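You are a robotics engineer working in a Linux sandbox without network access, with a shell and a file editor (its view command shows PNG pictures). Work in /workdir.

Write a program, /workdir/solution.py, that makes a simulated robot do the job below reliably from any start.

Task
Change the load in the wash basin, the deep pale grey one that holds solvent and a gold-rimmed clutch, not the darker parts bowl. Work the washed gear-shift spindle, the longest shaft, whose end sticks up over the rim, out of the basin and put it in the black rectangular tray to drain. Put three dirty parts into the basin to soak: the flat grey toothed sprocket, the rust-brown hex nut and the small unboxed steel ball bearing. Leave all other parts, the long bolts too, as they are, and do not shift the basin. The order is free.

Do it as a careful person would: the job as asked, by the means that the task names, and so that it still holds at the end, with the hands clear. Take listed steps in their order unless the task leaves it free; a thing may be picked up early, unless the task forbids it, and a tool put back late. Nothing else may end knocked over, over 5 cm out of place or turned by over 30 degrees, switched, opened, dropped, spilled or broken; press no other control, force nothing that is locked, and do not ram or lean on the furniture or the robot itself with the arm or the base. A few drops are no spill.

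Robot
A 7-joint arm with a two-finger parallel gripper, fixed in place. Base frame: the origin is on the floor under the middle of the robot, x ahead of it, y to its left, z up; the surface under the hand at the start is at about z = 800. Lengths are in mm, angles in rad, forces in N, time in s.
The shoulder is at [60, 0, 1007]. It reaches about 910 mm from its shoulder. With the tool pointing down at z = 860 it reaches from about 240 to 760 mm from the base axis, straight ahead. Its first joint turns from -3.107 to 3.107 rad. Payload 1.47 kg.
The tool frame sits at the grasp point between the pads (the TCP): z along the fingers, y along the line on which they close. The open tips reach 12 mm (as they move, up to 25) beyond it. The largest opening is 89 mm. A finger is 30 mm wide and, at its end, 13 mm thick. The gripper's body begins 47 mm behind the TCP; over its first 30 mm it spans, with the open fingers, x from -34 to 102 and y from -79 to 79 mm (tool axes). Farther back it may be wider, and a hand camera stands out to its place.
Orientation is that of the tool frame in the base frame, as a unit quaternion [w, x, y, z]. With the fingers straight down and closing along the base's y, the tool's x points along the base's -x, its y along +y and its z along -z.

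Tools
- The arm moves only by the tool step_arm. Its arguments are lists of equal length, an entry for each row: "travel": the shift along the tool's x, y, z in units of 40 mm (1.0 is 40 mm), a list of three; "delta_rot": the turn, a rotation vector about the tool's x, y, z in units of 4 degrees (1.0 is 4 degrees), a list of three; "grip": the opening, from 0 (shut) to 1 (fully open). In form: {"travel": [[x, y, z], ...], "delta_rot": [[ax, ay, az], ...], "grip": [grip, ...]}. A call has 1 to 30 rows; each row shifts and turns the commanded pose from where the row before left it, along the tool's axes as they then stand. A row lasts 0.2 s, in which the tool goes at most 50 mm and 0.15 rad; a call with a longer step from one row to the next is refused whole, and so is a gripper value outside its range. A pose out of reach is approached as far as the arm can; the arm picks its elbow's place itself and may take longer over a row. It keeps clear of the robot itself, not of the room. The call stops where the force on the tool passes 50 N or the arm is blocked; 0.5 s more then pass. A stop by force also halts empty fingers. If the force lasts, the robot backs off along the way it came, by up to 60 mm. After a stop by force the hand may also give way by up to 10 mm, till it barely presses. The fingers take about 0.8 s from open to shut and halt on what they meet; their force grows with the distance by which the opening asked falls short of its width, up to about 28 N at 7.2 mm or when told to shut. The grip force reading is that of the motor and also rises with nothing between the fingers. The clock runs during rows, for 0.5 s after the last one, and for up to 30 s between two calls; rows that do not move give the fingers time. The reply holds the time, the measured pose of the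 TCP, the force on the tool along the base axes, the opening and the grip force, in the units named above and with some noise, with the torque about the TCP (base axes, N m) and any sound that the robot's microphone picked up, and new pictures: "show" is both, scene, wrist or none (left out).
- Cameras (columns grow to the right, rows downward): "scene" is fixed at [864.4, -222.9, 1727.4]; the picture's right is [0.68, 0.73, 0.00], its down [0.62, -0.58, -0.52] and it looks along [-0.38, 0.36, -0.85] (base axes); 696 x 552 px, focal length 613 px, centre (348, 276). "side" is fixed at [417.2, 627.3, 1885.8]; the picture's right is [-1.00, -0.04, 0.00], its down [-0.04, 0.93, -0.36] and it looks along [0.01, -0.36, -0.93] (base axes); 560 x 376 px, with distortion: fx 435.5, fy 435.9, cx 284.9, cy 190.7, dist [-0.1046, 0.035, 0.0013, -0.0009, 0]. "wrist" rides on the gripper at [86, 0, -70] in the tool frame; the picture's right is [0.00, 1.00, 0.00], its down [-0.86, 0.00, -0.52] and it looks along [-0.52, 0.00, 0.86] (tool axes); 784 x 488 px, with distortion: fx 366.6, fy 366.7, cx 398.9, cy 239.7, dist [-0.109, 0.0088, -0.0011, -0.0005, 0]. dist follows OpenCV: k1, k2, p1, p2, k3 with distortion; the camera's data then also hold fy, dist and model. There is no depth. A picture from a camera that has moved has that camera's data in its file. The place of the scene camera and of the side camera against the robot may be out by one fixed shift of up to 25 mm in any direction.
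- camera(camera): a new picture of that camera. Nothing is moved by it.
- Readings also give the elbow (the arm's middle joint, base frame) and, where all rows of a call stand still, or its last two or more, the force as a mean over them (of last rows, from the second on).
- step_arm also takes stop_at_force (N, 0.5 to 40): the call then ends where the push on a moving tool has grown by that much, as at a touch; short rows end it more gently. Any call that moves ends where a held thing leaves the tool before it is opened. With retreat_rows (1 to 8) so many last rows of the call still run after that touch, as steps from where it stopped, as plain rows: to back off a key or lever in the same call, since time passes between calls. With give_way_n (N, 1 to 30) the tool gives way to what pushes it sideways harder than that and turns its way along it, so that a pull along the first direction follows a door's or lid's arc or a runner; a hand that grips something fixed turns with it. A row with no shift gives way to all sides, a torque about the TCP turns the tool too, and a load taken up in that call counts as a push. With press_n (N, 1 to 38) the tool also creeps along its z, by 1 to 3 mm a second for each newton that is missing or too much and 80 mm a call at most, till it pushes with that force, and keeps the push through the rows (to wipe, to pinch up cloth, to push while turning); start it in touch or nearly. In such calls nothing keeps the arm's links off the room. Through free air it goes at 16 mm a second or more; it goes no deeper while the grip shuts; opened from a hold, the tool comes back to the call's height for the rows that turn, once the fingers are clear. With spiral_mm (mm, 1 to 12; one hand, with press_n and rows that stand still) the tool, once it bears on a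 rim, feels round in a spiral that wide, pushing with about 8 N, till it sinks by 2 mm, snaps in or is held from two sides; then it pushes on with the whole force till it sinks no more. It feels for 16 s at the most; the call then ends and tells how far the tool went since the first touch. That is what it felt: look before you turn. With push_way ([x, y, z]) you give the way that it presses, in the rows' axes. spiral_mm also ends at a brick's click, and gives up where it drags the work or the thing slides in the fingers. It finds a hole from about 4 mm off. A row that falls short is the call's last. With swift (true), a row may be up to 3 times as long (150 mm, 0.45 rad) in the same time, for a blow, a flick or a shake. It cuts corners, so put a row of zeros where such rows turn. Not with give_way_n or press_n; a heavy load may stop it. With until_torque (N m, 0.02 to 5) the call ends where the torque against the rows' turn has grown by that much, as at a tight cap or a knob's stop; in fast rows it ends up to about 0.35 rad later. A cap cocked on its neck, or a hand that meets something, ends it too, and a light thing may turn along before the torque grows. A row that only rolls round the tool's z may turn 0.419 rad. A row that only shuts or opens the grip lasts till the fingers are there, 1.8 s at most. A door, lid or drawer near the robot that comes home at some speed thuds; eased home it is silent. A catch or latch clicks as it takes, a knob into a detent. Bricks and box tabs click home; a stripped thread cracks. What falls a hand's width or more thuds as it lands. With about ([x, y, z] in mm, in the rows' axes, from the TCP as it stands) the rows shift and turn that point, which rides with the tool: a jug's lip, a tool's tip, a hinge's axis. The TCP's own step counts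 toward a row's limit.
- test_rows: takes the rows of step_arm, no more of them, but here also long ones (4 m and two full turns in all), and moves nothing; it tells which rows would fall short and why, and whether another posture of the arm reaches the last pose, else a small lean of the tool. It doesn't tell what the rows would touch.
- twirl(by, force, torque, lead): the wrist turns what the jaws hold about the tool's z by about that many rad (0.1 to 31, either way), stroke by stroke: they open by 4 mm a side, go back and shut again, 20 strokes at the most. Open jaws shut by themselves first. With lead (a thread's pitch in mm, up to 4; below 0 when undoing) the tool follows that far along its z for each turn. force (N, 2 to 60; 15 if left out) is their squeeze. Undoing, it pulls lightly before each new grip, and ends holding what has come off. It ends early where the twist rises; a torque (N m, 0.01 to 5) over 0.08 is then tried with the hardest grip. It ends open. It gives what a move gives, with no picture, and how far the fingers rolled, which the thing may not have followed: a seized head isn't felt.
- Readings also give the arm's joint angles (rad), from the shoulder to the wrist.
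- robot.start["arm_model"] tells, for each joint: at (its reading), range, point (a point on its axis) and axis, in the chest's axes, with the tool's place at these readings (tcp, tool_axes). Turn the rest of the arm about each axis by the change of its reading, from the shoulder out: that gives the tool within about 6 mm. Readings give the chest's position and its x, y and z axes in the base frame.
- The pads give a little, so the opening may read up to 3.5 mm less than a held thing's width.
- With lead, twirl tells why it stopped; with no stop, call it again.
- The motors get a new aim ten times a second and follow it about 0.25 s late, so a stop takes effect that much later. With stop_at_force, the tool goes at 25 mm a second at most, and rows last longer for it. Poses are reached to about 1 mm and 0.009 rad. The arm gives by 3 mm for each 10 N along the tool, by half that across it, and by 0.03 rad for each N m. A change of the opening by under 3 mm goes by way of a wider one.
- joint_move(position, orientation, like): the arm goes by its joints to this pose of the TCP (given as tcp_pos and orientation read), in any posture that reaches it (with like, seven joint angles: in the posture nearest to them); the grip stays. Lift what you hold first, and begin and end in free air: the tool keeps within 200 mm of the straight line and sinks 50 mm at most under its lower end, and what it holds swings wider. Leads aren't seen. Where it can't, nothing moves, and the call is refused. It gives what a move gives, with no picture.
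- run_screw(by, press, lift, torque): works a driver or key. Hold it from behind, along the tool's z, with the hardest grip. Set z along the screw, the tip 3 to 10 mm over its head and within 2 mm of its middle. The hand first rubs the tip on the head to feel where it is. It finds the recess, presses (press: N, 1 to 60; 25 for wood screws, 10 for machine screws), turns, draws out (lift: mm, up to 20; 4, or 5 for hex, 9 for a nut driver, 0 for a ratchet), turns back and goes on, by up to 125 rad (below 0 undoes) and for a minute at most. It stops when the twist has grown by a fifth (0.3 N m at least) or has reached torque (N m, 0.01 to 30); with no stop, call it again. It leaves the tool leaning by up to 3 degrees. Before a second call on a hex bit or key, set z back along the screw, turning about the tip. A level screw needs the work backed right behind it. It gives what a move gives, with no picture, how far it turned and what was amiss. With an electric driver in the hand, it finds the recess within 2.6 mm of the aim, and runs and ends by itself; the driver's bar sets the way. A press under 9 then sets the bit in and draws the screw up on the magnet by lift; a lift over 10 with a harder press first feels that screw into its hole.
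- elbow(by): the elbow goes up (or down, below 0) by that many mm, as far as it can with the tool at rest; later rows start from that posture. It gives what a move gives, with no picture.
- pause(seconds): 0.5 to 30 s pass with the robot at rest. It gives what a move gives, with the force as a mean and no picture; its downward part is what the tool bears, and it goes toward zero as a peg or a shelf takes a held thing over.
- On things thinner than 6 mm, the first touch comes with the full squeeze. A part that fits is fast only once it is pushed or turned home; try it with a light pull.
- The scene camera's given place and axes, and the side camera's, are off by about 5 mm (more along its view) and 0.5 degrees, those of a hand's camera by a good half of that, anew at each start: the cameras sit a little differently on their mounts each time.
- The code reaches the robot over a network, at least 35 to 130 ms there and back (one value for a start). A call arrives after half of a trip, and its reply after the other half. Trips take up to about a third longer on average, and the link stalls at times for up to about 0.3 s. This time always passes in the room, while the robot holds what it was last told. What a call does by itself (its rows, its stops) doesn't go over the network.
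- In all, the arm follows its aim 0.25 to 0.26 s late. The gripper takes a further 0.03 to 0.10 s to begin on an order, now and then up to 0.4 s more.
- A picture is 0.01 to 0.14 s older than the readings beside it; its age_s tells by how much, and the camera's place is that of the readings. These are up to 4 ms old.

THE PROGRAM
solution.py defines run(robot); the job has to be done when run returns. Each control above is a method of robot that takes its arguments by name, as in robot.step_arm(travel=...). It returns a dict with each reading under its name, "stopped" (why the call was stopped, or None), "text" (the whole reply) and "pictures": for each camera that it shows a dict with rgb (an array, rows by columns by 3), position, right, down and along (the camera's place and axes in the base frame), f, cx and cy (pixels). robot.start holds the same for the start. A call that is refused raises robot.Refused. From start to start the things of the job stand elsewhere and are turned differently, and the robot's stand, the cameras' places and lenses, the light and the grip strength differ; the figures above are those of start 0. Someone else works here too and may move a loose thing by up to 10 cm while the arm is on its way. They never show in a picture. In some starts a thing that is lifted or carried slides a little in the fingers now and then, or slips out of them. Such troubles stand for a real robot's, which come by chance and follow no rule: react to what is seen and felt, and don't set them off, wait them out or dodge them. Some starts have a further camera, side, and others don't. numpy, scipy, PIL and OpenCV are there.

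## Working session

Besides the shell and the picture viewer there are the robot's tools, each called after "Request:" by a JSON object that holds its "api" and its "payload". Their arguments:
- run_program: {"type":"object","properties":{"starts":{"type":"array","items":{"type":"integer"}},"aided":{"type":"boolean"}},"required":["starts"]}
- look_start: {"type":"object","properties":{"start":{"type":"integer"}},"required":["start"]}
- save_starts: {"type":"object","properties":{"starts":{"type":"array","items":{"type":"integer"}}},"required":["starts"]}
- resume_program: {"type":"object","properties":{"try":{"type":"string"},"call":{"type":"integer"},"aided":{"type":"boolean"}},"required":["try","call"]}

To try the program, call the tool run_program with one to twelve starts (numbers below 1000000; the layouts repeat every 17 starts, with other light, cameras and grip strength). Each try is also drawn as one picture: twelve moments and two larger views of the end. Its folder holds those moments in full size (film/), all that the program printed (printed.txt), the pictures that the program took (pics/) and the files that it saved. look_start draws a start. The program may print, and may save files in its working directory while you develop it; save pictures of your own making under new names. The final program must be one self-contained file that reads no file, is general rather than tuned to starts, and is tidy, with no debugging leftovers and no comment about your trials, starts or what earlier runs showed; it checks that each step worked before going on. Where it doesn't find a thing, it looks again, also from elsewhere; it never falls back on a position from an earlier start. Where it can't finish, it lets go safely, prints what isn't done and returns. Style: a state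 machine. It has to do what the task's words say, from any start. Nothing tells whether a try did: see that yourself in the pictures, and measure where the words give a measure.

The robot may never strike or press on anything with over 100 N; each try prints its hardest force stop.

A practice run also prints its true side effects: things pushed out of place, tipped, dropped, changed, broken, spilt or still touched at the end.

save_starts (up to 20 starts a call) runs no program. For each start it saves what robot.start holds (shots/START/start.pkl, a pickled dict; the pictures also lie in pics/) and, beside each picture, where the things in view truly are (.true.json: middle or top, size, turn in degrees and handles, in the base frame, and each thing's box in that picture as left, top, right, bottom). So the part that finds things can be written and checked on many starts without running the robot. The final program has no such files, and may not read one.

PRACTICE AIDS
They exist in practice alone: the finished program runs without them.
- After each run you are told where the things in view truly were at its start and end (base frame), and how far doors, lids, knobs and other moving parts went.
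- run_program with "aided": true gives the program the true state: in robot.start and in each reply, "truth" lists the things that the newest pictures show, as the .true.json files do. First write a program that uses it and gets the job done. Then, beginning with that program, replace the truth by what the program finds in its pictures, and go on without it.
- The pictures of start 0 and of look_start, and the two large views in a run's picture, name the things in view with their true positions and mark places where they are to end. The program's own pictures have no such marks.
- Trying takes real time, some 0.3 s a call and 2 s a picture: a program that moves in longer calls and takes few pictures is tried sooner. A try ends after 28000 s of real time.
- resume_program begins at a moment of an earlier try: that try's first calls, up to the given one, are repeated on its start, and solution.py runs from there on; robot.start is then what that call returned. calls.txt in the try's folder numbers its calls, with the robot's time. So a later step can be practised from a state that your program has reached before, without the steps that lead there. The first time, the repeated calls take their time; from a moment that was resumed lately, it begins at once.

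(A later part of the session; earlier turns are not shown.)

```bash
cd /workdir/dev; cat src/c_find.py src/d_parts.py
```

```text
# ---------------------------------------------------------------- the things: shapes and finders

def cylinder_gap(points, centre, axis, radius, half_length):
    """Signed distance from points to a solid cylinder."""
    offset = points - centre
    along = offset @ axis
    out = np.sqrt(np.maximum(dot(offset, offset) - along ** 2, 0)) - radius
    over = np.abs(along) - half_length
    return np.hypot(np.maximum(out, 0), np.maximum(over, 0)) + np.minimum(np.maximum(out, over), 0)


def wall_gap(out, height, foot, top, rim_width):
    """Distance to a flaring wall with a rolled rim, in its cross-section (outward, upward)."""
    dx, dz = np.subtract(top, foot)
    share = np.clip(((out - foot[0]) * dx + (height - foot[1]) * dz) / (dx * dx + dz * dz), 0, 1)
    wall = np.hypot(out - foot[0] - share * dx, height - foot[1] - share * dz) - 2
    rim = np.hypot(out - np.clip(out, top[0] + 3, top[0] + rim_width - 5), height - top[1]) - 5
    return np.minimum(wall, rim)


@dataclass
class Basin:
    """The wash basin; origin is the middle of its foot."""
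    origin: np.ndarray
    RIM, HEIGHT, FLOOR_RADIUS, FLOOR = 121.0, 92.0, 89.0, 4.0
    OUTLINE = joined(circle(121.2, 90.8), circle(107.8, 92.5), circle(94.5, 14))

    def radius_of(self, points):
        return np.linalg.norm((points - self.origin)[..., :2], axis=-1)

    def encloses(self, point):
        return self.radius_of(point) < self.FLOOR_RADIUS + 2

    def gap(self, points):
        radius, height = self.radius_of(points), points[..., 2] - self.origin[2]
        return np.minimum(wall_gap(radius, height, (91, 2), (111, 87), 11),
                          np.maximum(height - self.FLOOR, radius - self.FLOOR_RADIUS))

    def refit(self, views):
        points, tangents = self.OUTLINE
        shift, score = fit_outline(
            views, lambda rows, _: (points + self.origin + np.insert(rows, 2, 0, 1)[:, None], tangents),
            [0, 0], [4, 4])
        return Basin(self.origin + np.append(shift, 0)), score

    def shown_by(self, view):
        points, tangents = self.OUTLINE
        return view.support(points[None] + self.origin, tangents, 2.5).mean() > 0.1


def basin_candidates(views):
    """Round vessels of the basin's size, the palest first."""
    chart = Chart(np.array([550, 0, BENCH + Basin.HEIGHT]), 750, 2.5)
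    found = []
    for view in views:
        for place, score in chart.peaks(chart.match(chart.edges(view), circle(Basin.RIM, 0, 200), 2), 150, 2):
            basin = Basin(place - Basin.HEIGHT * UP)
            wall = view.read(view.grey, basin.origin + circle(102, 70)[0][None])
            found.append((score * np.mean(wall) / np.mean(view.grey), basin))
    found.sort(key=lambda item: -item[0])
    distinct = []
    for _, basin in found:
        if all(other.radius_of(basin.origin) > 100 for other in distinct):
            distinct.append(basin)
    return distinct


@dataclass
class Clutch:
    """The clutch in the basin; centre is the middle of its gold rim."""
    centre: np.ndarray
    axis: np.ndarray

    def gap(self, points):
        return np.min([cylinder_gap(points, self.centre - depth * self.axis, self.axis, radius, half)
                       for depth, radius, half in ((18, 56, 13), (5, 53, 5), (0, 28, 10))], 0)


def find_clutch(views, basin):
    """Fits the gold rim, first by its colour and then by its edges. None if there is no such rim."""
    def ring(rows, outline):
        axes = turned(np.insert(rows[:, 3:], 2, 0, 1))
        return placed(outline[0], rows[:, :3], axes), outline[1] @ np.swapaxes(axes, 1, 2)

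    gold = []
    for view in views:
        yellow = 3 * (view.rgb[..., 1] - view.rgb[..., 2]) / (view.rgb.sum(2) + 30)
        yellow -= np.median(view.read(yellow, basin.origin + circle(106, 75)[0][None]))
        gold.append(cv2.GaussianBlur(np.clip(yellow / 0.1 - 0.8, 0, 1) * np.clip(view.grey / 45 - 0.9, 0, 1), (0, 0), 5))

    def cost(rows):
        points = ring(rows, circle(46, 0, 30))[0]
        return -np.mean([view.read(layer, points).mean(-1) for view, layer in zip(views, gold)], 0)

    middle, span = np.r_[basin.origin + 50 * UP, 0, 0], np.array([55, 55, 35, 50, 50])
    guess, misfit = explore(cost, middle - span, middle + span)
    if misfit > -0.45:
        return None
    rim = joined(circle(53.2), circle(39))
    row, _ = fit_outline(views, lambda rows, _: ring(rows, rim), guess, [1.5] * 5)
    return Clutch(row[:3], turned(np.append(row[3:], 0))[:, 2])


def rounded_rectangle(half_x, half_y, corner, height, step=9):
    pieces = []
    for quarter, (sx, sy) in enumerate(((1, 1), (-1, 1), (-1, -1), (1, -1))):
        angles = 90 * quarter + np.array([22.5, 45, 67.5])
        middle = np.array([sx * (half_x - corner), sy * (half_y - corner), height])
        pieces.append((middle + corner * heading(angles), heading(angles + 90)))
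    for side in (1, -1):
        for a, b in (((side * half_x, corner - half_y, height), (side * half_x, half_y - corner, height)),
                     ((corner - half_x, side * half_y, height), (half_x - corner, side * half_y, height))):
            pieces.append(straight(a, b, step))
    return joined(*pieces)


@dataclass
class Tray:
    """The drain tray; origin is the middle of its floor, and the long sides run along its y."""
    origin: np.ndarray
    axes: np.ndarray
    HALF, CORNER, HEIGHT = np.array([110.0, 161.0]), 22.0, 47.0
    OUTLINE = joined(rounded_rectangle(121, 171, 27, 45), rounded_rectangle(111, 161.5, 23, 0))

    def section(self, points):
        """How far points lie outside the floor's edge, and how high above the floor."""
        local = (points - self.origin) @ self.axes
        past = np.abs(local[..., :2]) - (self.HALF - self.CORNER)
        out = np.linalg.norm(np.maximum(past, 0), axis=-1) + np.minimum(past.max(-1), 0) - self.CORNER
        return out, local[..., 2]

    def wall_gap(self, points):
        return wall_gap(*self.section(points), (2, 0), (12, 42), 13)

    def on_floor(self, points):
        """The points of the floor's plane straight under or over the given ones."""
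        return points - (self.section(points)[1] / self.axes[2, 2])[..., None] * UP

    def holds(self, points):
        out, height = self.section(points)
        return out.max() < 8 and height.max() < self.HEIGHT + 10

    def shown_by(self, view):
        points, tangents = self.OUTLINE
        return view.support(placed(points, self.origin, self.axes)[None], tangents @ self.axes.T, 4.0).mean() > 0.1

    def walls(self):
        """The corners of the walls and rim, in short pieces."""
        corners = self.HALF * np.array([(1, 1), (-1, 1), (-1, -1), (1, -1), (1, 1)])
        foot = np.vstack([segment(a, b, 40)[:-1] for a, b in zip(corners, corners[1:])])
        rings = [np.insert(foot * (1 + out / self.HALF), 2, height, axis=1)
                 for out, height in ((-3, 0), (10, self.HEIGHT), (25, self.HEIGHT), (25, self.HEIGHT - 8))]
        sections = placed(np.stack(rings, 1), self.origin, self.axes)
        return np.hstack([sections, np.roll(sections, 1, 0)])

    def refit(self, views, spread=3.0):
        def outline(rows, _):
            axes = turned(rows[:, 3:]) @ self.axes
            return (placed(self.OUTLINE[0], self.origin + rows[:, :3], axes),
                    self.OUTLINE[1] @ np.swapaxes(axes, 1, 2))
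        row, score = fit_outline(views, outline, np.zeros(6), spread * np.array([1, 1, 1, 0.6, 0.6, 0.4]),
                                 (4, 2, 1))
        return Tray(self.origin + row[:3], turned(row[3:]) @ self.axes), score


def tray_candidates(views):
    """Rectangles of the tray's size, the clearest first."""
    chart = Chart(np.array([550, 0, BENCH + 5 + Tray.HEIGHT]), 750, 3)
    field = sum(chart.edges(view) for view in views)
    field /= np.maximum(sum(view.read(view.clear, chart.places) for view in views), 1)[..., None]
    points, tangents = rounded_rectangle(126, 176, 32, 0, 3)
    yaws = np.arange(-90, 90, 3)
    scores = np.array([chart.match(field, (points @ axes.T, tangents @ axes.T), 4)
                       for axes in turned(yaws[:, None] * UP)])
    return [Tray(place - Tray.HEIGHT * UP, turned(chart.at(yaws[scores.argmax(0)], place[None, None])[0, 0] * UP))
            for place, _ in chart.peaks(scores.max(0), 120, 3)]


@dataclass
class Spindle:
    """The spindle; origin is its plain end, its x runs to the splined end and its z along the hooked arm."""
    origin: np.ndarray
    axes: np.ndarray
    LENGTH, COLLAR, RADIUS, COLLAR_RADIUS, ARM = 230.0, 169.0, 6.3, 8.3, 40.0
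    BONES = np.vstack([segment((4, 0, 0), (226, 0, 0), 9), segment((168, 0, 9), (168, 0, 36), 9), [(150, 0, 31)]])

    def bones(self):
        """Points along shaft and arm; the metal lies within about RADIUS of them."""
        return placed(self.BONES, self.origin, self.axes)

    def point(self, along):
        return self.origin + along * self.axes[:, 0]

    def gap(self, points):
        return np.min([np.linalg.norm(points - bone, axis=-1) for bone in self.bones()], 0) - self.RADIUS - 1

    def shown_by(self, view):
        return spindle_scores([view], self.origin[None], self.axes[None, :, 0], 3.0)[0] > 0.05


def spindle_marks():
    """Rows of (along, sideways, towards the eye, 1 if the edge runs crosswise, weight).

    The spindle's outline counts for it; edges that run on beside or beyond it count against it.
    """
    def sides(first, last, radius, step, weight):
        return [(s, side * radius, 0, 0, weight) for s in np.arange(first, last, step) for side in (1, -1)]

    def end(along, radius):
        return [(along, k * radius, radius * np.sqrt(1 - k * k), 1, 1) for k in (-0.5, 0, 0.5)]

    marks = np.array(sides(5, 98, 6.6, 10, 1) + sides(5, 98, 14, 20, -1)
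                     + sides(102, 158, 6.3, 6, 1.5) + sides(102, 158, 10.5, 12, -2)
                     + sides(162, 179, 8.3, 5, 1.5) + sides(184, 230, 5.5, 6, 1.5) + sides(184, 230, 9.5, 12, -2)
                     + end(0, 3) + end(160, 8.3) + end(179, 8.3) + end(230, 2)
                     + sides(237, 260, 5.5, 10, -2) + sides(-28, -6, 6.3, 10, -2))
    marks[:, 4] /= marks[marks[:, 4] > 0, 4].sum()
    return marks


SPINDLE_MARKS = spindle_marks()


def spindle_scores(views, origin, direction, blur, marks=SPINDLE_MARKS):
    """How well the views show spindles with these plain ends and directions (0 to 1)."""
    total = 0
    for view in views:
        across = unit(np.cross(direction, origin - view.eye))
        frame = np.stack([direction, across, np.cross(direction, across)], -2)
        support = view.support(origin[:, None] + marks[:, :3] @ frame, frame[:, marks[:, 3].astype(int)], blur)
        total += np.maximum(support, 0) @ marks[:, 4]
    return total / len(views)


def shaft_lines(views, centre, radius):
    """Guesses for the spindle's axis, from pairs of straight edges in two views: points and directions."""
    edges = []
    for view in views:
        lines = cv2.createLineSegmentDetector().detect((16 * np.sqrt(view.grey)).astype(np.uint8))[0]
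        if lines is None:
            continue
        lines = lines.reshape(-1, 2, 2)
        lines = lines[ndimage.map_coordinates(view.clear, lines.mean(1).T[::-1], order=0) > 0]
        lines = lines[np.argsort(-np.linalg.norm(lines[:, 0] - lines[:, 1], axis=1))[:90]]
        if len(lines):
            edges.append((view, view.rays(lines).reshape(-1, 2, 3)))
    points, directions = [np.zeros((0, 3))], [np.zeros((0, 3))]
    for (one, a), (two, b) in itertools.combinations(edges, 2):
        i, j, side_a, side_b = (index.ravel() for index in np.meshgrid(range(len(a)), range(len(b)), (1, -1), (1, -1)))
        na, nb = unit(np.cross(a[:, 0], a[:, 1]))[i], unit(np.cross(b[:, 0], b[:, 1]))[j]
        direction = np.cross(na, nb)
        keep = np.linalg.norm(direction, axis=1) > 0.12
        i, j, side_a, side_b, na, nb = (x[keep] for x in (i, j, side_a, side_b, na, nb))
        direction, middle = unit(direction[keep]), unit(a[i].sum(1))
        eye = one.eye + Spindle.RADIUS * side_a[:, None] * na
        point = eye + middle * ((dot(nb, two.eye - eye) + Spindle.RADIUS * side_b) / dot(nb, middle))[:, None]
        keep = ((np.linalg.norm((point - centre)[:, :2], axis=1) < radius) & (np.abs(direction[:, 2]) < 0.85)
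                & (point[:, 2] > BENCH - 5) & (point[:, 2] < BENCH + 140)
                & (dot(unit(point - two.eye), unit(b[j].sum(1))) > 0.93))
        points.append(point[keep])
        directions.append(direction[keep])
    return np.vstack(points), np.vstack(directions)


def refit_spindle(views, origin, direction, spread=2.0):
    def line(rows):
        way = unit(direction + rows[:, 3:] / 80)
        return origin + 150 * direction + rows[:, :3] - 150 * way, way

    row = np.zeros(6)
    for blur, size in ((1.6, spread), (1.0, spread / 2)):
        row, misfit = minimise(lambda rows: -spindle_scores(views, *line(rows), blur), row, [size] * 6, 10, 90)
    return -misfit, *(x[0] for x in line(row[None]))


def with_arm(views, origin, direction):
    """The spindle on this axis, turned so that its hooked arm fits the views, and how well that fits."""
    down = unit(np.cross(direction, np.cross(direction, UP)))
    arms = turned(np.arange(-108, 109, 4)[:, None] * direction) @ down
    axes = np.stack([np.broadcast_to(direction, arms.shape), np.cross(arms, direction), arms], -1)
    corners = np.array([(160.5, 0, 9), (160.5, 0, 27), (144, 0, 26), (144, 0, 33),
                        (160, 0, 38), (172, 0, 37), (174, 0, 9)])
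    points, tangents = joined(*[straight(a, b, 3) for a, b in zip(corners, corners[1:])])
    points = placed(points, origin, axes)
    support, seen = 0, 0.3
    for view in views:
        face_on = np.abs(axes[:, :, 1] @ unit(origin + Spindle.COLLAR * direction - view.eye))
        support += face_on * view.support(points, tangents @ np.swapaxes(axes, 1, 2), 1.6).mean(1)
        seen += face_on
    score = support / seen - (points[..., 2].min(1) < BENCH - 4)
    best = np.argmax(score - 0.1 * arms[:, 2])
    return Spindle(origin, axes[best]), score[best]


def find_spindle(views, centre, radius):
    """The spindle within a radius of a place, from three or more views; None if it isn't there."""
    points, directions = shaft_lines(views, centre, radius)
    strip = np.array([(s, side * out, 0, 0, weight) for s in range(-48, 49, 12) for side in (1, -1)
                      for out, weight in ((Spindle.RADIUS, 1), (12, -0.7))])
    if not len(points):
        return None
    strong = spindle_scores(views, points[:30000], directions[:30000], 1.6, strip)
    slide = np.tile(np.arange(0, Spindle.LENGTH, 4.0), 2)[:, None]
    signs = np.repeat([1, -1], len(slide) // 2)[:, None]
    guesses = []
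    for k in np.argsort(-strong)[:120]:
        way = signs * directions[k]
        origin = points[k] - slide * way
        scores = spindle_scores(views, origin, way, 1.6)
        guesses.append((scores.max(), origin[scores.argmax()], way[scores.argmax()]))
    guesses.sort(key=lambda guess: -guess[0])
    fits = []
    for _, origin, direction in guesses[:8]:
        score, origin, direction = refit_spindle(views, origin, direction)
        spindle, arm_score = with_arm(views, origin, direction)
        fits.append((score + 0.4 * arm_score, spindle))
    score, spindle = max(fits, key=lambda fit: fit[0])
    return spindle if score > 0.25 else None


def polar_kernel(chart, radius):
    ticks = np.arange(-int(radius / chart.step) - 1, int(radius / chart.step) + 2) * chart.step
    x, y = np.meshgrid(ticks, ticks)
    return np.hypot(x, y), np.arctan2(y, x)


def band(distance, radius, width):
    weight = np.exp(-((distance - radius) / width) ** 2)
    return weight / weight.sum()


def filtered(layer, kernel):
    return cv2.filter2D(layer, -1, kernel.astype(np.float32))


def rings(*radii):
    return joined(*[circle(radius, 0, 120) for radius in radii])


def sprocket_likeness(chart, view):
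    """Edges that zigzag fourteen times round a hub with concentric edges."""
    field = chart.edges(view)
    distance, angle = polar_kernel(chart, 34)
    rim = band(distance, 27.8, 2.2)
    teeth = np.hypot(*(filtered(field[..., 1], rim * wave * np.cos(2 * angle))
                       - filtered(field[..., 0], rim * wave * np.sin(2 * angle))
                       for wave in (np.cos(14 * angle), np.sin(14 * angle))))
    hub = chart.match(field, rings(9.5, 9.5, 13.5, 22), 0.8)
    return np.minimum(3 * teeth, 1.3 * teeth + 0.7 * hub)


def bearing_likeness(chart, view):
    """Two bright races with a duller shield between them, and nothing concentric beyond."""
    light = np.log(view.read(view.grey, chart.places) + 10)
    distance, _ = polar_kernel(chart, 18)
    shield = filtered(light, band(distance, 11.7, 1))
    races = np.minimum(*(filtered(light, band(distance, radius, 0.8)) - shield for radius in (8.6, 14.6)))
    field = chart.edges(view)
    round_edges = np.minimum(chart.match(field, rings(7.3, 9.8), 0.8), chart.match(field, rings(13.7, 16), 0.8))
    beyond = np.maximum(chart.match(field, rings(22), 1), 0)
    rusty = filtered(rust_layer(chart, view), band(distance, 9, 2))
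    return 0.8 * round_edges - 0.3 * beyond + 0.3 * np.tanh(races / 0.06) - 0.6 * rusty


def rust_layer(chart, view):
    rgb = view.read(view.rgb, chart.places)
    red, green, blue = np.moveaxis(rgb, -1, 0) / (rgb.mean(2) + 20)
    orange = np.minimum(red - green - 0.5 * np.maximum(green - blue - 0.2, 0), 3 * (green - blue))
    return np.clip(orange / 0.15 - 0.7, 0, 1)


def nut_likeness(chart, view):
    """A rust-coloured patch of the nut's size that stands alone."""
    rust = rust_layer(chart, view)
    distance, _ = polar_kernel(chart, 28)
    bore = chart.match(chart.edges(view), rings(5.5, 5.5, 10.8), 0.6)
    patch = filtered(rust, band(distance, 7.5, 2.5))
    return patch * (0.7 + 0.4 * bore) - 2 * filtered(rust, band(distance, 24, 3))


@dataclass(frozen=True)
class Part:
    """A dirty part. A convincing likeness names it anywhere, a plausible one near where it was last."""
    name: str
    width: float
    thickness: float
    narrowest: float
    likeness: object
    convincing: float
    plausible: float

    def shape(self):
        """Points round the part, from the middle of its top."""
        return np.vstack([circle(self.width / 2, height, 12)[0] for height in (0, -self.thickness)])


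PARTS = (Part("sprocket", 60.0, 7.0, 50.0, sprocket_likeness, 0.42, 0.33),
         Part("ball bearing", 32.0, 9.0, 26.0, bearing_likeness, 0.62, 0.58),
         Part("hex nut", 23.0, 12.0, 9.0, nut_likeness, 0.62, 0.42))


def sightings(part, view, centre, half, step):
    """Places where one view shows something like the part: (likeness, the middle of its top), best first."""
    chart = Chart(centre, half, step)
    steep = unit(view.eye - chart.places)[..., 2] > 0.62
    score = part.likeness(chart, view) * view.read(view.clear, chart.places) * steep
    return [(value, place) for place, value in chart.peaks(score, 30, 4)]


def part_leads(part, views, basin):
    """The likeliest places for the part outside the basin, from views over the bench."""
    seen = [found for view in views
            for found in sightings(part, view, view.eye * [1, 1, 0] + (BENCH + 13) * UP, 420, 1.0)]
    leads = []
    for score, place in sorted(seen, key=lambda found: -found[0]):
        if (score > 0.7 * part.plausible and not basin.encloses(place)
                and all(np.linalg.norm(place - lead) > 30 for lead in leads)):
            leads.append(place)
    return leads[:4]


def locate_part(part, views, near, half):
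    """The part's likeness and the middle of its top, from views that look at it from different sides."""
    def crossing(view, points, height):
        return view.eye + (points - view.eye) * ((height - view.eye[2]) / (points[..., 2] - view.eye[2]))[..., None]

    best = (-1.0, near)
    for level in near[2] + np.arange(0, 95, 15):
        chart = Chart(near * [1, 1, 0] + level * UP, half + 50, 0.5)
        layers = [part.likeness(chart, view) * view.read(view.clear, chart.places) for view in views]
        inside = np.linalg.norm((chart.places - near)[..., :2], axis=-1) < half
        for first, layer in zip(views, layers):
            for place, _ in chart.peaks(layer * inside, 20, 2):
                line = crossing(first, place, np.arange(max(level - 10, near[2] - 4), level + 10, 0.5))
                score = np.mean([chart.at(other, crossing(view, line, level)[None])[0]
                                 for view, other in zip(views, layers)], 0)
                best = max(best, (score.max(), line[score.argmax()]), key=lambda found: found[0])
    return best


def clutter(chart, views):
    """Where something lies on the chart's surface: sharp edges that every view puts at the same place."""
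    agreed = np.full(chart.places.shape[:2], np.inf)
    for view in views:
        rgb = view.read(view.rgb, chart.places)
        light = np.sqrt(rgb.mean(2) + 10)
        sharp = 0
        for layer in (light, (rgb[..., 0] - rgb[..., 2]) / light):
            fine, coarse = (cv2.GaussianBlur(layer, (0, 0), blur / chart.step) for blur in (0.8, 2.5))
            sharp = np.maximum(sharp, np.abs(fine - coarse))
        hidden = ndimage.binary_dilation(view.read(view.clear, chart.places) < 0.99, iterations=7)
        agreed = np.minimum(agreed, np.where(hidden, np.inf, ndimage.maximum_filter(sharp, int(3 / chart.step))))
    return patches(ndimage.binary_closing((agreed > 0.16) & np.isfinite(agreed), iterations=2), 70 / chart.step ** 2)


def basin_floor(chart, views):
    """How fully the basin's floor is taken (0 to 1): bare floor is dark, and thin things show faintly."""
    brush = cv2.getStructuringElement(cv2.MORPH_ELLIPSE, (int(13 / chart.step) | 1,) * 2)
    taken = 1.0
    for view in views:
        light = np.log(cv2.GaussianBlur(view.read(view.grey, chart.places), (0, 0), 0.7 / chart.step) + 6)
        faint = light - cv2.morphologyEx(light, cv2.MORPH_OPEN, brush) > 0.22
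        bright = (light > np.percentile(light, 12) + 0.8) | (view.read(view.clear, chart.places) < 0.99)
        taken = np.minimum(taken, cv2.morphologyEx(np.maximum(0.25 * faint, bright), cv2.MORPH_CLOSE, brush))
    return taken


def newcomer(basin, views, earlier):
    """Where something new lies in or on the basin, and its area; the views agree on it only at its own height."""
    changes = [np.float32(view.change_since(before)) for view, before in zip(views, earlier)]
    found = []
    for height in range(10, 110, 10):
        chart = Chart(basin.origin + height * UP, 150, 1.0)
        inside = basin.radius_of(chart.places) < 96 + 0.5 * height
        seen = np.array([view.read(change, chart.places) * inside for view, change in zip(views, changes)])
        shared = np.maximum(seen.sum(0) - 1, 0)
        middle = np.average(chart.places, (0, 1), shared + 1e-9)
        found.append((shared.sum() / (seen.sum() + 1) - 0.001 * height, middle, seen.sum() / len(views)))
    return max(found, key=lambda item: item[0])[1:]
```

```bash
cd /workdir/dev; cat src/e_plan.py src/f_arm.py
```

```text
# ---------------------------------------------------------------- planning

CARRY_LEVEL = BENCH + Basin.HEIGHT + 20
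RELEASE_PLAY = 6.0
DRAG = 35.0


def short_of(limit, value):
    return np.maximum(limit - value, 0)


def grid(*choices):
    """All combinations of some choices, as one array for each."""
    return (values.ravel() for values in np.meshgrid(*choices))


def bearing_of(vector):
    return np.degrees(np.arctan2(vector[..., 1], vector[..., 0]))


class Clutter:
    """The distance to low things that lie on a chart's surface."""
    HEIGHT = 14.0

    def __init__(self, chart, taken):
        self.chart, self.distance = chart, np.full(taken.shape, 50.0)
        if taken.any():
            self.distance = (ndimage.distance_transform_edt(~taken) - ndimage.distance_transform_edt(taken)) * chart.step

    def beside(self, points):
        return self.chart.at(self.distance, points, outside=50.0)

    def gap(self, points):
        height = points[..., 2] - self.chart.at(self.chart.places[..., 2], points, outside=BENCH)
        return np.maximum(self.beside(points), height - self.HEIGHT)


class Bench:
    """What is known of the work place, and the poses of the hand that suit it."""

    def __init__(self, shoulder):
        self.shoulder = shoulder
        self.basin = self.clutch = self.tray = None

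    def outward(self, place):
        return bearing_of(place - self.shoulder)

    def twist(self, place, axes):
        """How far the camera's side of the hand is turned away from outward."""
        return (bearing_of(axes[..., 0]) - self.outward(place) + 180) % 360 - 180

    def strain(self, place, axes):
        """0 where the arm takes a pose with ease; it grows with each mm or degree beyond that."""
        along = axes[..., 2]
        wrist = place - 247 * along - self.shoulder
        height = dot(wrist, along)
        aside = np.linalg.norm(wrist - height[..., None] * along, axis=-1) - 76
        from_column = np.linalg.norm((wrist + self.shoulder)[..., :2], axis=-1)
        nearest = np.clip(280 - wrist[..., 2] / 4, 228, 262)
        return (short_of(7, 649 - np.hypot(height, aside)) + short_of(nearest, from_column)
                + short_of(np.abs(self.twist(place, axes)), 125))

    def basin_gap(self, points):
        return np.minimum(self.basin.gap(points), self.clutch.gap(points))

    def gap(self, points):
        """The distance to the basin, the clutch and the tray's walls."""
        return np.minimum(self.basin_gap(points), self.tray.wall_gap(points))

    def support(self, points):
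        """The height of the surface under points: the tray's floor or the bench."""
        return np.where(self.tray.section(points)[0] < 8, self.tray.on_floor(points)[..., 2], BENCH)

    def chart(self, centre, half):
        """A chart that lies just over the surface."""
        chart = Chart(centre, half, 1.0)
        chart.places[..., 2] = self.support(chart.places) + 4
        return chart

    def vantage(self, target, ahead, left, above):
        """The hand's pose that shows a target to its camera from an offset, or from as near it as the arm likes."""
        compass = self.outward(target)
        shift, tip = grid(np.arange(-200.0, 101, 10), np.arange(-14.0, 15, 2))
        eyes = target + (ahead + shift)[:, None] * heading(compass) + left * heading(compass + 90) + above * UP
        axes = tool_axes(compass, 23 - np.degrees(np.arctan2(ahead + shift, above)) + tip)
        places = eyes - axes @ CAMERA_MOUNT
        places[:, 2] = np.maximum(places[:, 2], CARRY_LEVEL + 30)
        best = np.argmin(self.strain(places, axes) + 0.1 * np.abs(shift) + 0.1 * np.abs(tip))
        return places[best], axes[best]

    def crossing(self, start, goal, body):
        """Poses that swing a body (points in the tool frame) from over start to over goal, above all things."""
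        ends = []
        for place, axes in (start, goal):
            outward, tilt = self.outward(place), Rotation.align_vectors([axes[:, 2]], [-UP])[0]
            twist = self.twist(place, tilt.inv().as_matrix() @ axes)
            ends.append([outward, np.linalg.norm((place - self.shoulder)[:2]), place[2], outward + twist,
                         *tilt.as_rotvec(degrees=True)])
        poses = []
        for outward, radius, height, compass, *tilt in np.linspace(*ends, 5):
            axes = turned(tilt) @ tool_axes(compass, 0)
            height = max(height, CARRY_LEVEL - (body @ axes[2]).min())
            shifts = np.arange(-80.0, 41, 4)
            places = self.shoulder * [1, 1, 0] + (radius + shifts)[:, None] * heading(outward) + height * UP
            poses.append((places[np.argmin(self.strain(places, axes[None]) + 0.3 * np.abs(shifts))], axes))
        return poses

    def way_up(self, place, axes, opening, load, girth):
        """Poses that take the hand and its load (points in the tool frame) up and clear of the basin."""
        hand, path, least = hand_shape(opening), [], np.inf
        for rise in (4, 6, 9, 12, 16, 20, 20, 25, 25, 25, 25):
            before = placed(load, place, axes)[:, 2]
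            if path and before.min() - girth > CARRY_LEVEL:
                break

            def poses(rows):
                return place + rows[:, :3], turned(rows[:, 3:] / 3) @ axes

            def gaps(rows):
                return self.gap(placed(load, *poses(rows))) - girth, self.gap(placed(hand, *poses(rows))).min(1)

            def cost(rows):
                heights = placed(load, *poses(rows))[..., 2]
                of_load, of_hand = gaps(rows)
                return (0.03 * (short_of(10, of_load) ** 2).sum(1) + 0.1 * short_of(10, of_load.min(1)) ** 2
                        + 0.15 * short_of(9, of_hand) ** 2 + 2 * self.strain(*poses(rows))
                        + 3 * short_of(before.min() + rise, heights.min(1))
                        + 3 * short_of(rise / 3, (heights - before).min(1))
                        + 0.5 * (rows ** 2).sum(1) / rise)

            row, _ = minimise(cost, [0, 0, rise, 0, 0, 0], [rise / 2] * 6, 10, 70)
            least = min(least, *(gap.min() for gap in gaps(row[None])))
            place, axes = (x[0] for x in poses(row[None]))
            path.append((place, axes))
        return path, least

    def spindle_grasp(self, spindle, opening, low_things):
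        """The hand's pose round the collar or the bare shaft, and the least room on the way in."""
        hand, shaft = hand_shape(opening), spindle.axes[:, 0]
        arm = spindle.bones()[Spindle.BONES[:, 2] > 12]
        down = unit(np.cross(shaft, np.cross(shaft, UP)))
        forward = shaft * np.sign(shaft @ heading(self.outward(spindle.origin)) + 0.3)

        def poses(rows):
            along, depth, pitch, roll = rows.T
            straight_in = turned(roll[:, None] * shaft) @ down
            y = np.cross(straight_in, forward)
            z = unit(straight_in + np.tan(np.radians(pitch))[:, None] * forward)
            return spindle.origin + along[:, None] * shaft - depth[:, None] * z, np.stack([np.cross(y, z), y, z], -1)

        def room(rows):
            place, axes = poses(rows)
            points = placed(hand, place, axes)
            gaps = [self.gap(points - back * axes[:, None, :, 2]).min(1) for back in (0, 20, 50)]
            gaps.append(np.min([np.linalg.norm(points[:, :150] - bone, axis=-1) for bone in arm], 0).min(1))
            gaps.append((points[..., 2] - self.support(points)).min(1) + 7)
            if low_things:
                gaps.append(low_things.gap(points).min(1) + 5)
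            return np.min(gaps, 0)

        def cost(rows):
            along, depth, pitch, roll = rows.T
            place, axes = poses(rows)
            off_seat = np.minimum(short_of(113, along) + short_of(along, 128), short_of(np.abs(along - Spindle.COLLAR), 3))
            return (short_of(8, room(rows)) + self.strain(place, axes) + self.strain(place - 70 * axes[..., 2], axes)
                    + 0.15 * off_seat + 0.01 * np.abs(along - 113) + 0.25 * short_of(depth, 13) + short_of(12, depth)
                    + 0.03 * np.abs(pitch) + 0.01 * np.abs(roll))

        row, _ = explore(cost, [110, 12, -30, -45], [182, 20, 40, 45], 1250, 2)
        return *(x[0] for x in poses(row[None])), room(row[None])[0]

    def tray_berth(self, held, opening, low_things):
        """The hand's pose that sets the held spindle (given in the tool frame) down on bare tray floor."""
        hand, tray = hand_shape(opening), self.tray
        at_rest = np.vstack([segment((0, 0, 0), (Spindle.LENGTH, 0, 0), 8),
                             [(s, side, 0) for s in (148, 160, 170) for side in (-10, 14, 26, 38)]])

        def layout(rows):
            x, y, yaw, swing = rows.T
            level = tray.axes @ turned(yaw[:, None] * UP)
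            height = (Spindle.ARM - 3) * np.cos(np.radians(swing))
            slope = np.degrees(np.arcsin((height - 9) / Spindle.COLLAR))
            axes = level @ Rotation.from_euler("YX", np.stack([-slope, 180 + swing], -1), degrees=True).as_matrix()
            end = tray.origin + np.stack([x, y, 0 * x], -1) @ tray.axes.T - Spindle.LENGTH / 2 * level[..., 0]
            sided = level * np.stack([1 + 0 * x, np.sign(swing), 1 + 0 * x], -1)[:, None]
            tool = axes @ held.axes.T
            return placed(at_rest, end, sided), end + 11 * tray.axes[:, 2] - tool @ held.origin, tool

        def floor_cost(rows):
            prints = layout(rows)[0]
            room = np.minimum(low_things.beside(prints), -tray.section(prints)[0]) - Spindle.RADIUS
            return 2 * short_of(4, room.min(1)) + 0.3 * short_of(16, room.min(1)) + short_of(16, room).mean(1)

        def cost(rows):
            _, place, axes = layout(rows)
            points = placed(hand, place, axes)
            room = np.min([tray.wall_gap(points), tray.section(points)[1] + 3, low_things.gap(points) + 3], 0).min(1)
            swing = np.abs(rows[:, 3])
            return (floor_cost(rows) + 2 * short_of(8, room) + self.strain(place, axes)
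                    + 0.15 * short_of(55, swing) + short_of(25, swing) + short_of(swing, 75))

        tried = np.random.default_rng(0).uniform([-85, -70, 0, -1], [85, 70, 360, 1], (12000, 4))
        tried[:, 3] = 45 * np.sign(tried[:, 3])
        tried = tried[np.argsort(floor_cost(tried))[:250]]
        row, _ = min((minimise(cost, guess, [6, 6, 3, 6], 10, 70) for guess in tried[np.argsort(cost(tried))[:6]]),
                     key=lambda fit: fit[1])
        return tuple(x[0] for x in layout(row[None])[1:])

    def square_to(self, place, twist, lean):
        """Tool axes that are twisted and lean from square to the surface at a place; and its normal."""
        normal = self.tray.axes[:, 2] if self.support(place) > BENCH else UP
        return Rotation.align_vectors([normal], [UP])[0].as_matrix() @ tool_axes(self.outward(place) + twist, lean), normal

    def roomiest(self, cost, hand, place, axes):
        """Among poses with their costs, the best once the room on the way in counts: its cost, index and room."""
        best = (np.inf, 0, 0.0)
        for rows in np.array_split(np.argsort(cost), len(cost) // 100):
            if cost[rows[0]] > best[0]:
                break
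            points = placed(hand, place[rows], axes[rows])
            room = np.min([self.gap(points - back * axes[rows, None, :, 2]).min(1) for back in (0, 15, 40, 70)], 0)
            total = cost[rows] + 40 * (room < 1) + 2 * short_of(3, room) + 0.4 * short_of(8, room)
            best = min(best, *zip(total, rows, room))
        return best

    def part_grasp(self, part, foot, low_things, failed):
        """The opening and the hand's pose round a part that stands at foot, and the least room on the way in."""
        leans = np.outer([3, 6, 10, 15, 20, 25, 30], [1, -1]).ravel()
        lean, twist, aside = grid([0, *leans], np.arange(-120, 121, 10), [0, -4, 4, -8, 8])
        axes, normal = self.square_to(foot, twist, lean)
        plans = []
        for play in (11, 7):
            opening = part.width + play
            hand = hand_shape(opening)
            place = foot - axes[..., 2] * tip_reach(opening) + axes[..., 0] * aside[:, None]
            lift = -((placed(finger_shape(opening), place, axes) - foot) @ normal).min(1)
            place += lift[:, None] * normal
            swept = np.array([(x, side * y, tip_reach(opening)) for x in range(-15, 16, 5) for side in (1, -1)
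                              for y in np.linspace(part.width / 2 + 2, opening / 2 + 9, 4)])
            beside = low_things.beside(placed(swept, place, axes))
            cost = (2 * short_of(3, beside).mean(1) + 0.3 * short_of(8, beside).mean(1)
                    + 0.5 * short_of(0, beside.min(1)) + self.strain(place, axes)
                    + 8 * lift / part.thickness + 5 * short_of(3, part.thickness - lift) + 0.08 * np.abs(aside)
                    + 8 * np.abs(axes[..., 1] @ (normal - UP)) + 0.004 * np.abs(twist) + 0.15 * (11 - play))
            for direction in failed:
                cost += 4 * (axes[..., 1] @ direction) ** 8
            total, best, room = self.roomiest(cost, hand, place, axes)
            plans.append((total, opening, place[best], axes[best], room))
        return min(plans, key=lambda plan: plan[0])[1:]

    def part_drag(self, part, top, low_things):
        """The pose that sets the shut finger tips on a hemmed-in part, the shift that draws it clear, and the room."""
        ways = heading(np.arange(0, 360, 15))
        track = top + ways[:, None] * np.linspace(5, DRAG + part.width / 2, 8)[:, None]
        way = ways[np.argmax(np.minimum(self.gap(track), low_things.beside(track) + 8).clip(max=45).mean(1))]
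        lean, twist, off_middle = grid([0, -10, 10, -20, 20], np.arange(-120, 121, 10), part.width * np.arange(4) / 8)
        axes, normal = self.square_to(top, twist, lean)
        way = way - (way @ normal) * normal
        place = top + off_middle[:, None] * way - tip_reach(0) * axes[..., 2]
        cost = self.strain(place, axes) + 0.2 * off_middle + 0.3 * np.abs(lean) + 0.004 * np.abs(twist)
        _, best, room = self.roomiest(cost, hand_shape(0), place, axes)
        return place[best], axes[best], DRAG * way, room

    def way_off(self, body, place, axes):
        """Poses that lift hand and part to carrying height: slanting inward where the bench ends, else
        straight up, or back along the fingers from under a rim."""
        points = placed(body, place, axes)
        rise = CARRY_LEVEL - points[:, 2].min()
        ways = [(15 * way, rise * way) for way in (UP, axes[:, 2] / axes[2, 2])]
        if np.linalg.norm(place[:2]) < 320:
            ways.insert(0, (15 * UP, rise * UP + (rise - 15) * heading(bearing_of(self.basin.origin - place))))
        low, high = max(ways, key=lambda way: min(self.gap(points + segment(*way, 8)[:, None]).min(), 6))
        return [(place + shift, axes) for shift in (low / 3, low, high)]

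    def landing_cost(self, part, chart, taken):
        """For each place over the basin's floor, how badly a part that is let go there would fall and lie."""
        radius = part.width / 2
        under_clutch = np.min([self.clutch.gap(chart.places + rise * UP) for rise in range(0, 70, 10)], 0) < 1
        from_wall = Basin.FLOOR_RADIUS - self.basin.radius_of(chart.places)
        loose = taken * ((from_wall > 4) & ~ndimage.binary_dilation(under_clutch, iterations=6))
        beneath = polar_kernel(chart, radius)[0] < radius
        lying = 30 * filtered(loose, beneath / beneath.sum())
        for least, weight in ((0.5, 0.6), (0.1, 0.8)):
            room = Clutter(chart, patches(loose > least, 40)).distance - radius
            lying += weight * (np.minimum(short_of(2, room), 6) + 0.25 * short_of(14, room))
        slide = short_of(radius, from_wall)
        inward = unit((self.basin.origin - chart.places) * [1, 1, 0])
        return (chart.at(lying, chart.places + slide[..., None] * inward) + 0.2 * slide
                + 0.6 * short_of(radius + 1, Clutter(chart, under_clutch).distance))

    def relief(self, chart):
        """How low a point may come over each place of a chart and still keep clear of basin and clutch."""
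        levels = np.arange(0, 125, 1.5)
        gaps = np.array([self.basin_gap(chart.places + level * UP) for level in levels])
        return [BENCH + 1 + ((gaps < margin) * levels[:, None, None]).max(0) for margin in (0.5, 3, 5)]

    def soaking_path(self, part, load, chart, taken):
        """The poses that lower a held part (load, in the tool frame) as near as can be to bare basin floor."""
        opening, middle = part.width + RELEASE_PLAY, load.mean(0)
        body = np.vstack([hand_shape(opening), load])
        body = body[body[:, 2] > -100]
        landing = self.landing_cost(part, chart, taken)
        around = Chart(self.basin.origin, 135, 1.5)
        reliefs = self.relief(around)
        upright = tool_axes(self.outward(self.basin.origin), 0)

        def poses(rows, relief):
            axes = turned(rows[:, 2:] * [1, 1, 0]) @ turned(rows[:, 4:] * UP) @ upright
            place = self.basin.origin + np.insert(rows[:, :2], 2, 0, axis=1) - axes @ middle
            points = placed(body, place, axes)
            rise = (np.maximum(around.at(relief, points), BENCH + lowest) - points[..., 2]).max(1)
            return place + rise[:, None] * UP, axes

        def cost_over(relief):
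            def cost(rows):
                place, axes = poses(rows, relief)
                spot = place + axes @ middle
                return (chart.at(landing, spot[None], 50.0)[0] + 0.16 * (spot[:, 2] - BENCH) + self.strain(place, axes)
                        + 0.002 * dot(rows[:, 2:4], rows[:, 2:4]) + 0.003 * np.abs(rows[:, 4]))
            return cost

        for lowest in (12, 45, 70, 110):
            fits = []
            for (spot, _), first in itertools.product(chart.peaks(-landing, 25, 4), (0, 2)):
                guess, span = np.r_[(spot - self.basin.origin)[:2], 0, -20, 0], np.array([12, 12, 35, 30, 100])
                row, misfit = explore(cost_over(reliefs[first]), guess - span, guess + span, 4000, 2)
                for relief in reliefs[first + 1:]:
                    row, misfit = minimise(cost_over(relief), row, [3, 3, 3, 3, 5], 10)
                fits.append((misfit, row))
            _, row = min(fits, key=lambda fit: fit[0])
            release = tuple(x[0] for x in poses(row[None], reliefs[-1]))
            path, room = self.way_up(*release, opening, load, 0)
            if room > 2:
                break
        return path[::-1] + [release]


# ---------------------------------------------------------------- the arm

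class Hindered(Exception):
    """A move that should have been free did not reach its end."""


class Slipped(Exception):
    """The held thing has left the fingers."""


class Arm:
    """Moves, grips and looks, in the base frame. A pose is a place and a matrix of axes."""

    def __init__(self, robot):
        self.robot, self.reading = robot, robot.start
        self.aim = self.pose
        self.asked_opening = FULL_OPENING
        self.holding = False
        self.camera_offset = np.zeros(3)

    @property
    def pose(self):
        w, x, y, z = self.reading["orientation"]
        return np.array(self.reading["tcp_pos"], float), Rotation.from_quat([x, y, z, w]).as_matrix()

    @property
    def opening(self):
        return self.reading["opening"]

    @property
    def joints(self):
        return self.reading["joint angles"]

    @property
    def stopped(self):
        return self.reading["stopped"] or ""

    def check_hold(self):
        if self.holding and (self.opening < 3 or "left the tool" in self.stopped):
            self.holding = False
            raise Slipped

    def step(self, poses, **options):
        """One call with a row for each pose. The aim follows the robot's commanded pose."""
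        rows = list(zip([self.aim] + poses, poses))
        self.reading = self.robot.step_arm(
            travel=[((goal - place) @ axes / 40).tolist() for (place, axes), (goal, _) in rows],
            delta_rot=[(turn_between(axes, goal) / 4).tolist() for (_, axes), (_, goal) in rows],
            grip=[self.asked_opening / FULL_OPENING] * len(rows), **options)
        if self.stopped or "out of reach" in self.reading["text"]:
            way = [pose for start, goal in rows for pose in between(start, goal, 12)]
            nearest = min(way, key=lambda pose: np.linalg.norm(pose[0] - self.pose[0]))
            self.aim = nearest if "as was asked" in self.stopped else self.pose
        else:
            self.aim = poses[-1]
        self.check_hold()

    def follow(self, poses, pace=35.0, guard=None):
        """Goes through poses by pace mm a row. With a guard (N), tells whether a touch ended the move."""
        way = []
        for start, goal in zip([self.aim] + poses, poses):
            length, turn = np.linalg.norm(goal[0] - start[0]), np.linalg.norm(turn_between(start[1], goal[1]))
            way += between(start, goal, int(max(length / pace, turn / min(7, pace / 3))) + 1)
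        for first in range(0, len(way), 30):
            self.step(way[first:first + 30], **({"stop_at_force": guard} if guard else {}))
            if guard and "force" in self.stopped:
                return True
            if self.stopped or "out of reach" in self.reading["text"]:
                raise Hindered
        return False

    def shift(self, by, pace=35.0, guard=None):
        place, axes = self.aim
        return self.follow([(place + by, axes)], pace, guard)

    def wipe(self, by, force):
        """Slides the finger tips along while they press with a force (N)."""
        place, axes = self.aim
        self.step(between(self.aim, (place + by, axes), int(np.linalg.norm(by) / 3) + 1), press_n=force)
        self.aim = self.pose

    def roll_back(self):
        """Turns the last joint to the middle of its range."""
        place, axes = self.aim
        self.follow([(place, axes @ turned([0, 0, -np.degrees(self.joints[6])]))])

    def settle(self, pose, rolls=None):
        """Takes up a pose in free air exactly, in a posture like the present one or with the given rolling joints."""
        x, y, z, w = Rotation.from_matrix(pose[1]).as_quat().tolist()
        like = list(self.joints)
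        if rolls is not None:
            like[::2] = np.radians(rolls).tolist()
        try:
            self.reading = self.robot.joint_move(position=pose[0].tolist(), orientation=[w, x, y, z], like=like)
        except self.robot.Refused:
            return
        self.aim = self.pose if self.stopped else pose
        self.check_hold()

    def open(self, opening):
        self.asked_opening, self.holding = opening, False
        self.step([self.aim])

    def shut(self):
        self.open(0.0)
        self.holding = self.opening > 3

    def shot(self):
        return self.robot.camera(camera="wrist")["pictures"]["wrist"], *self.pose

    def look(self):
        return wrist_view(*self.shot(), self.opening, self.camera_offset)
```

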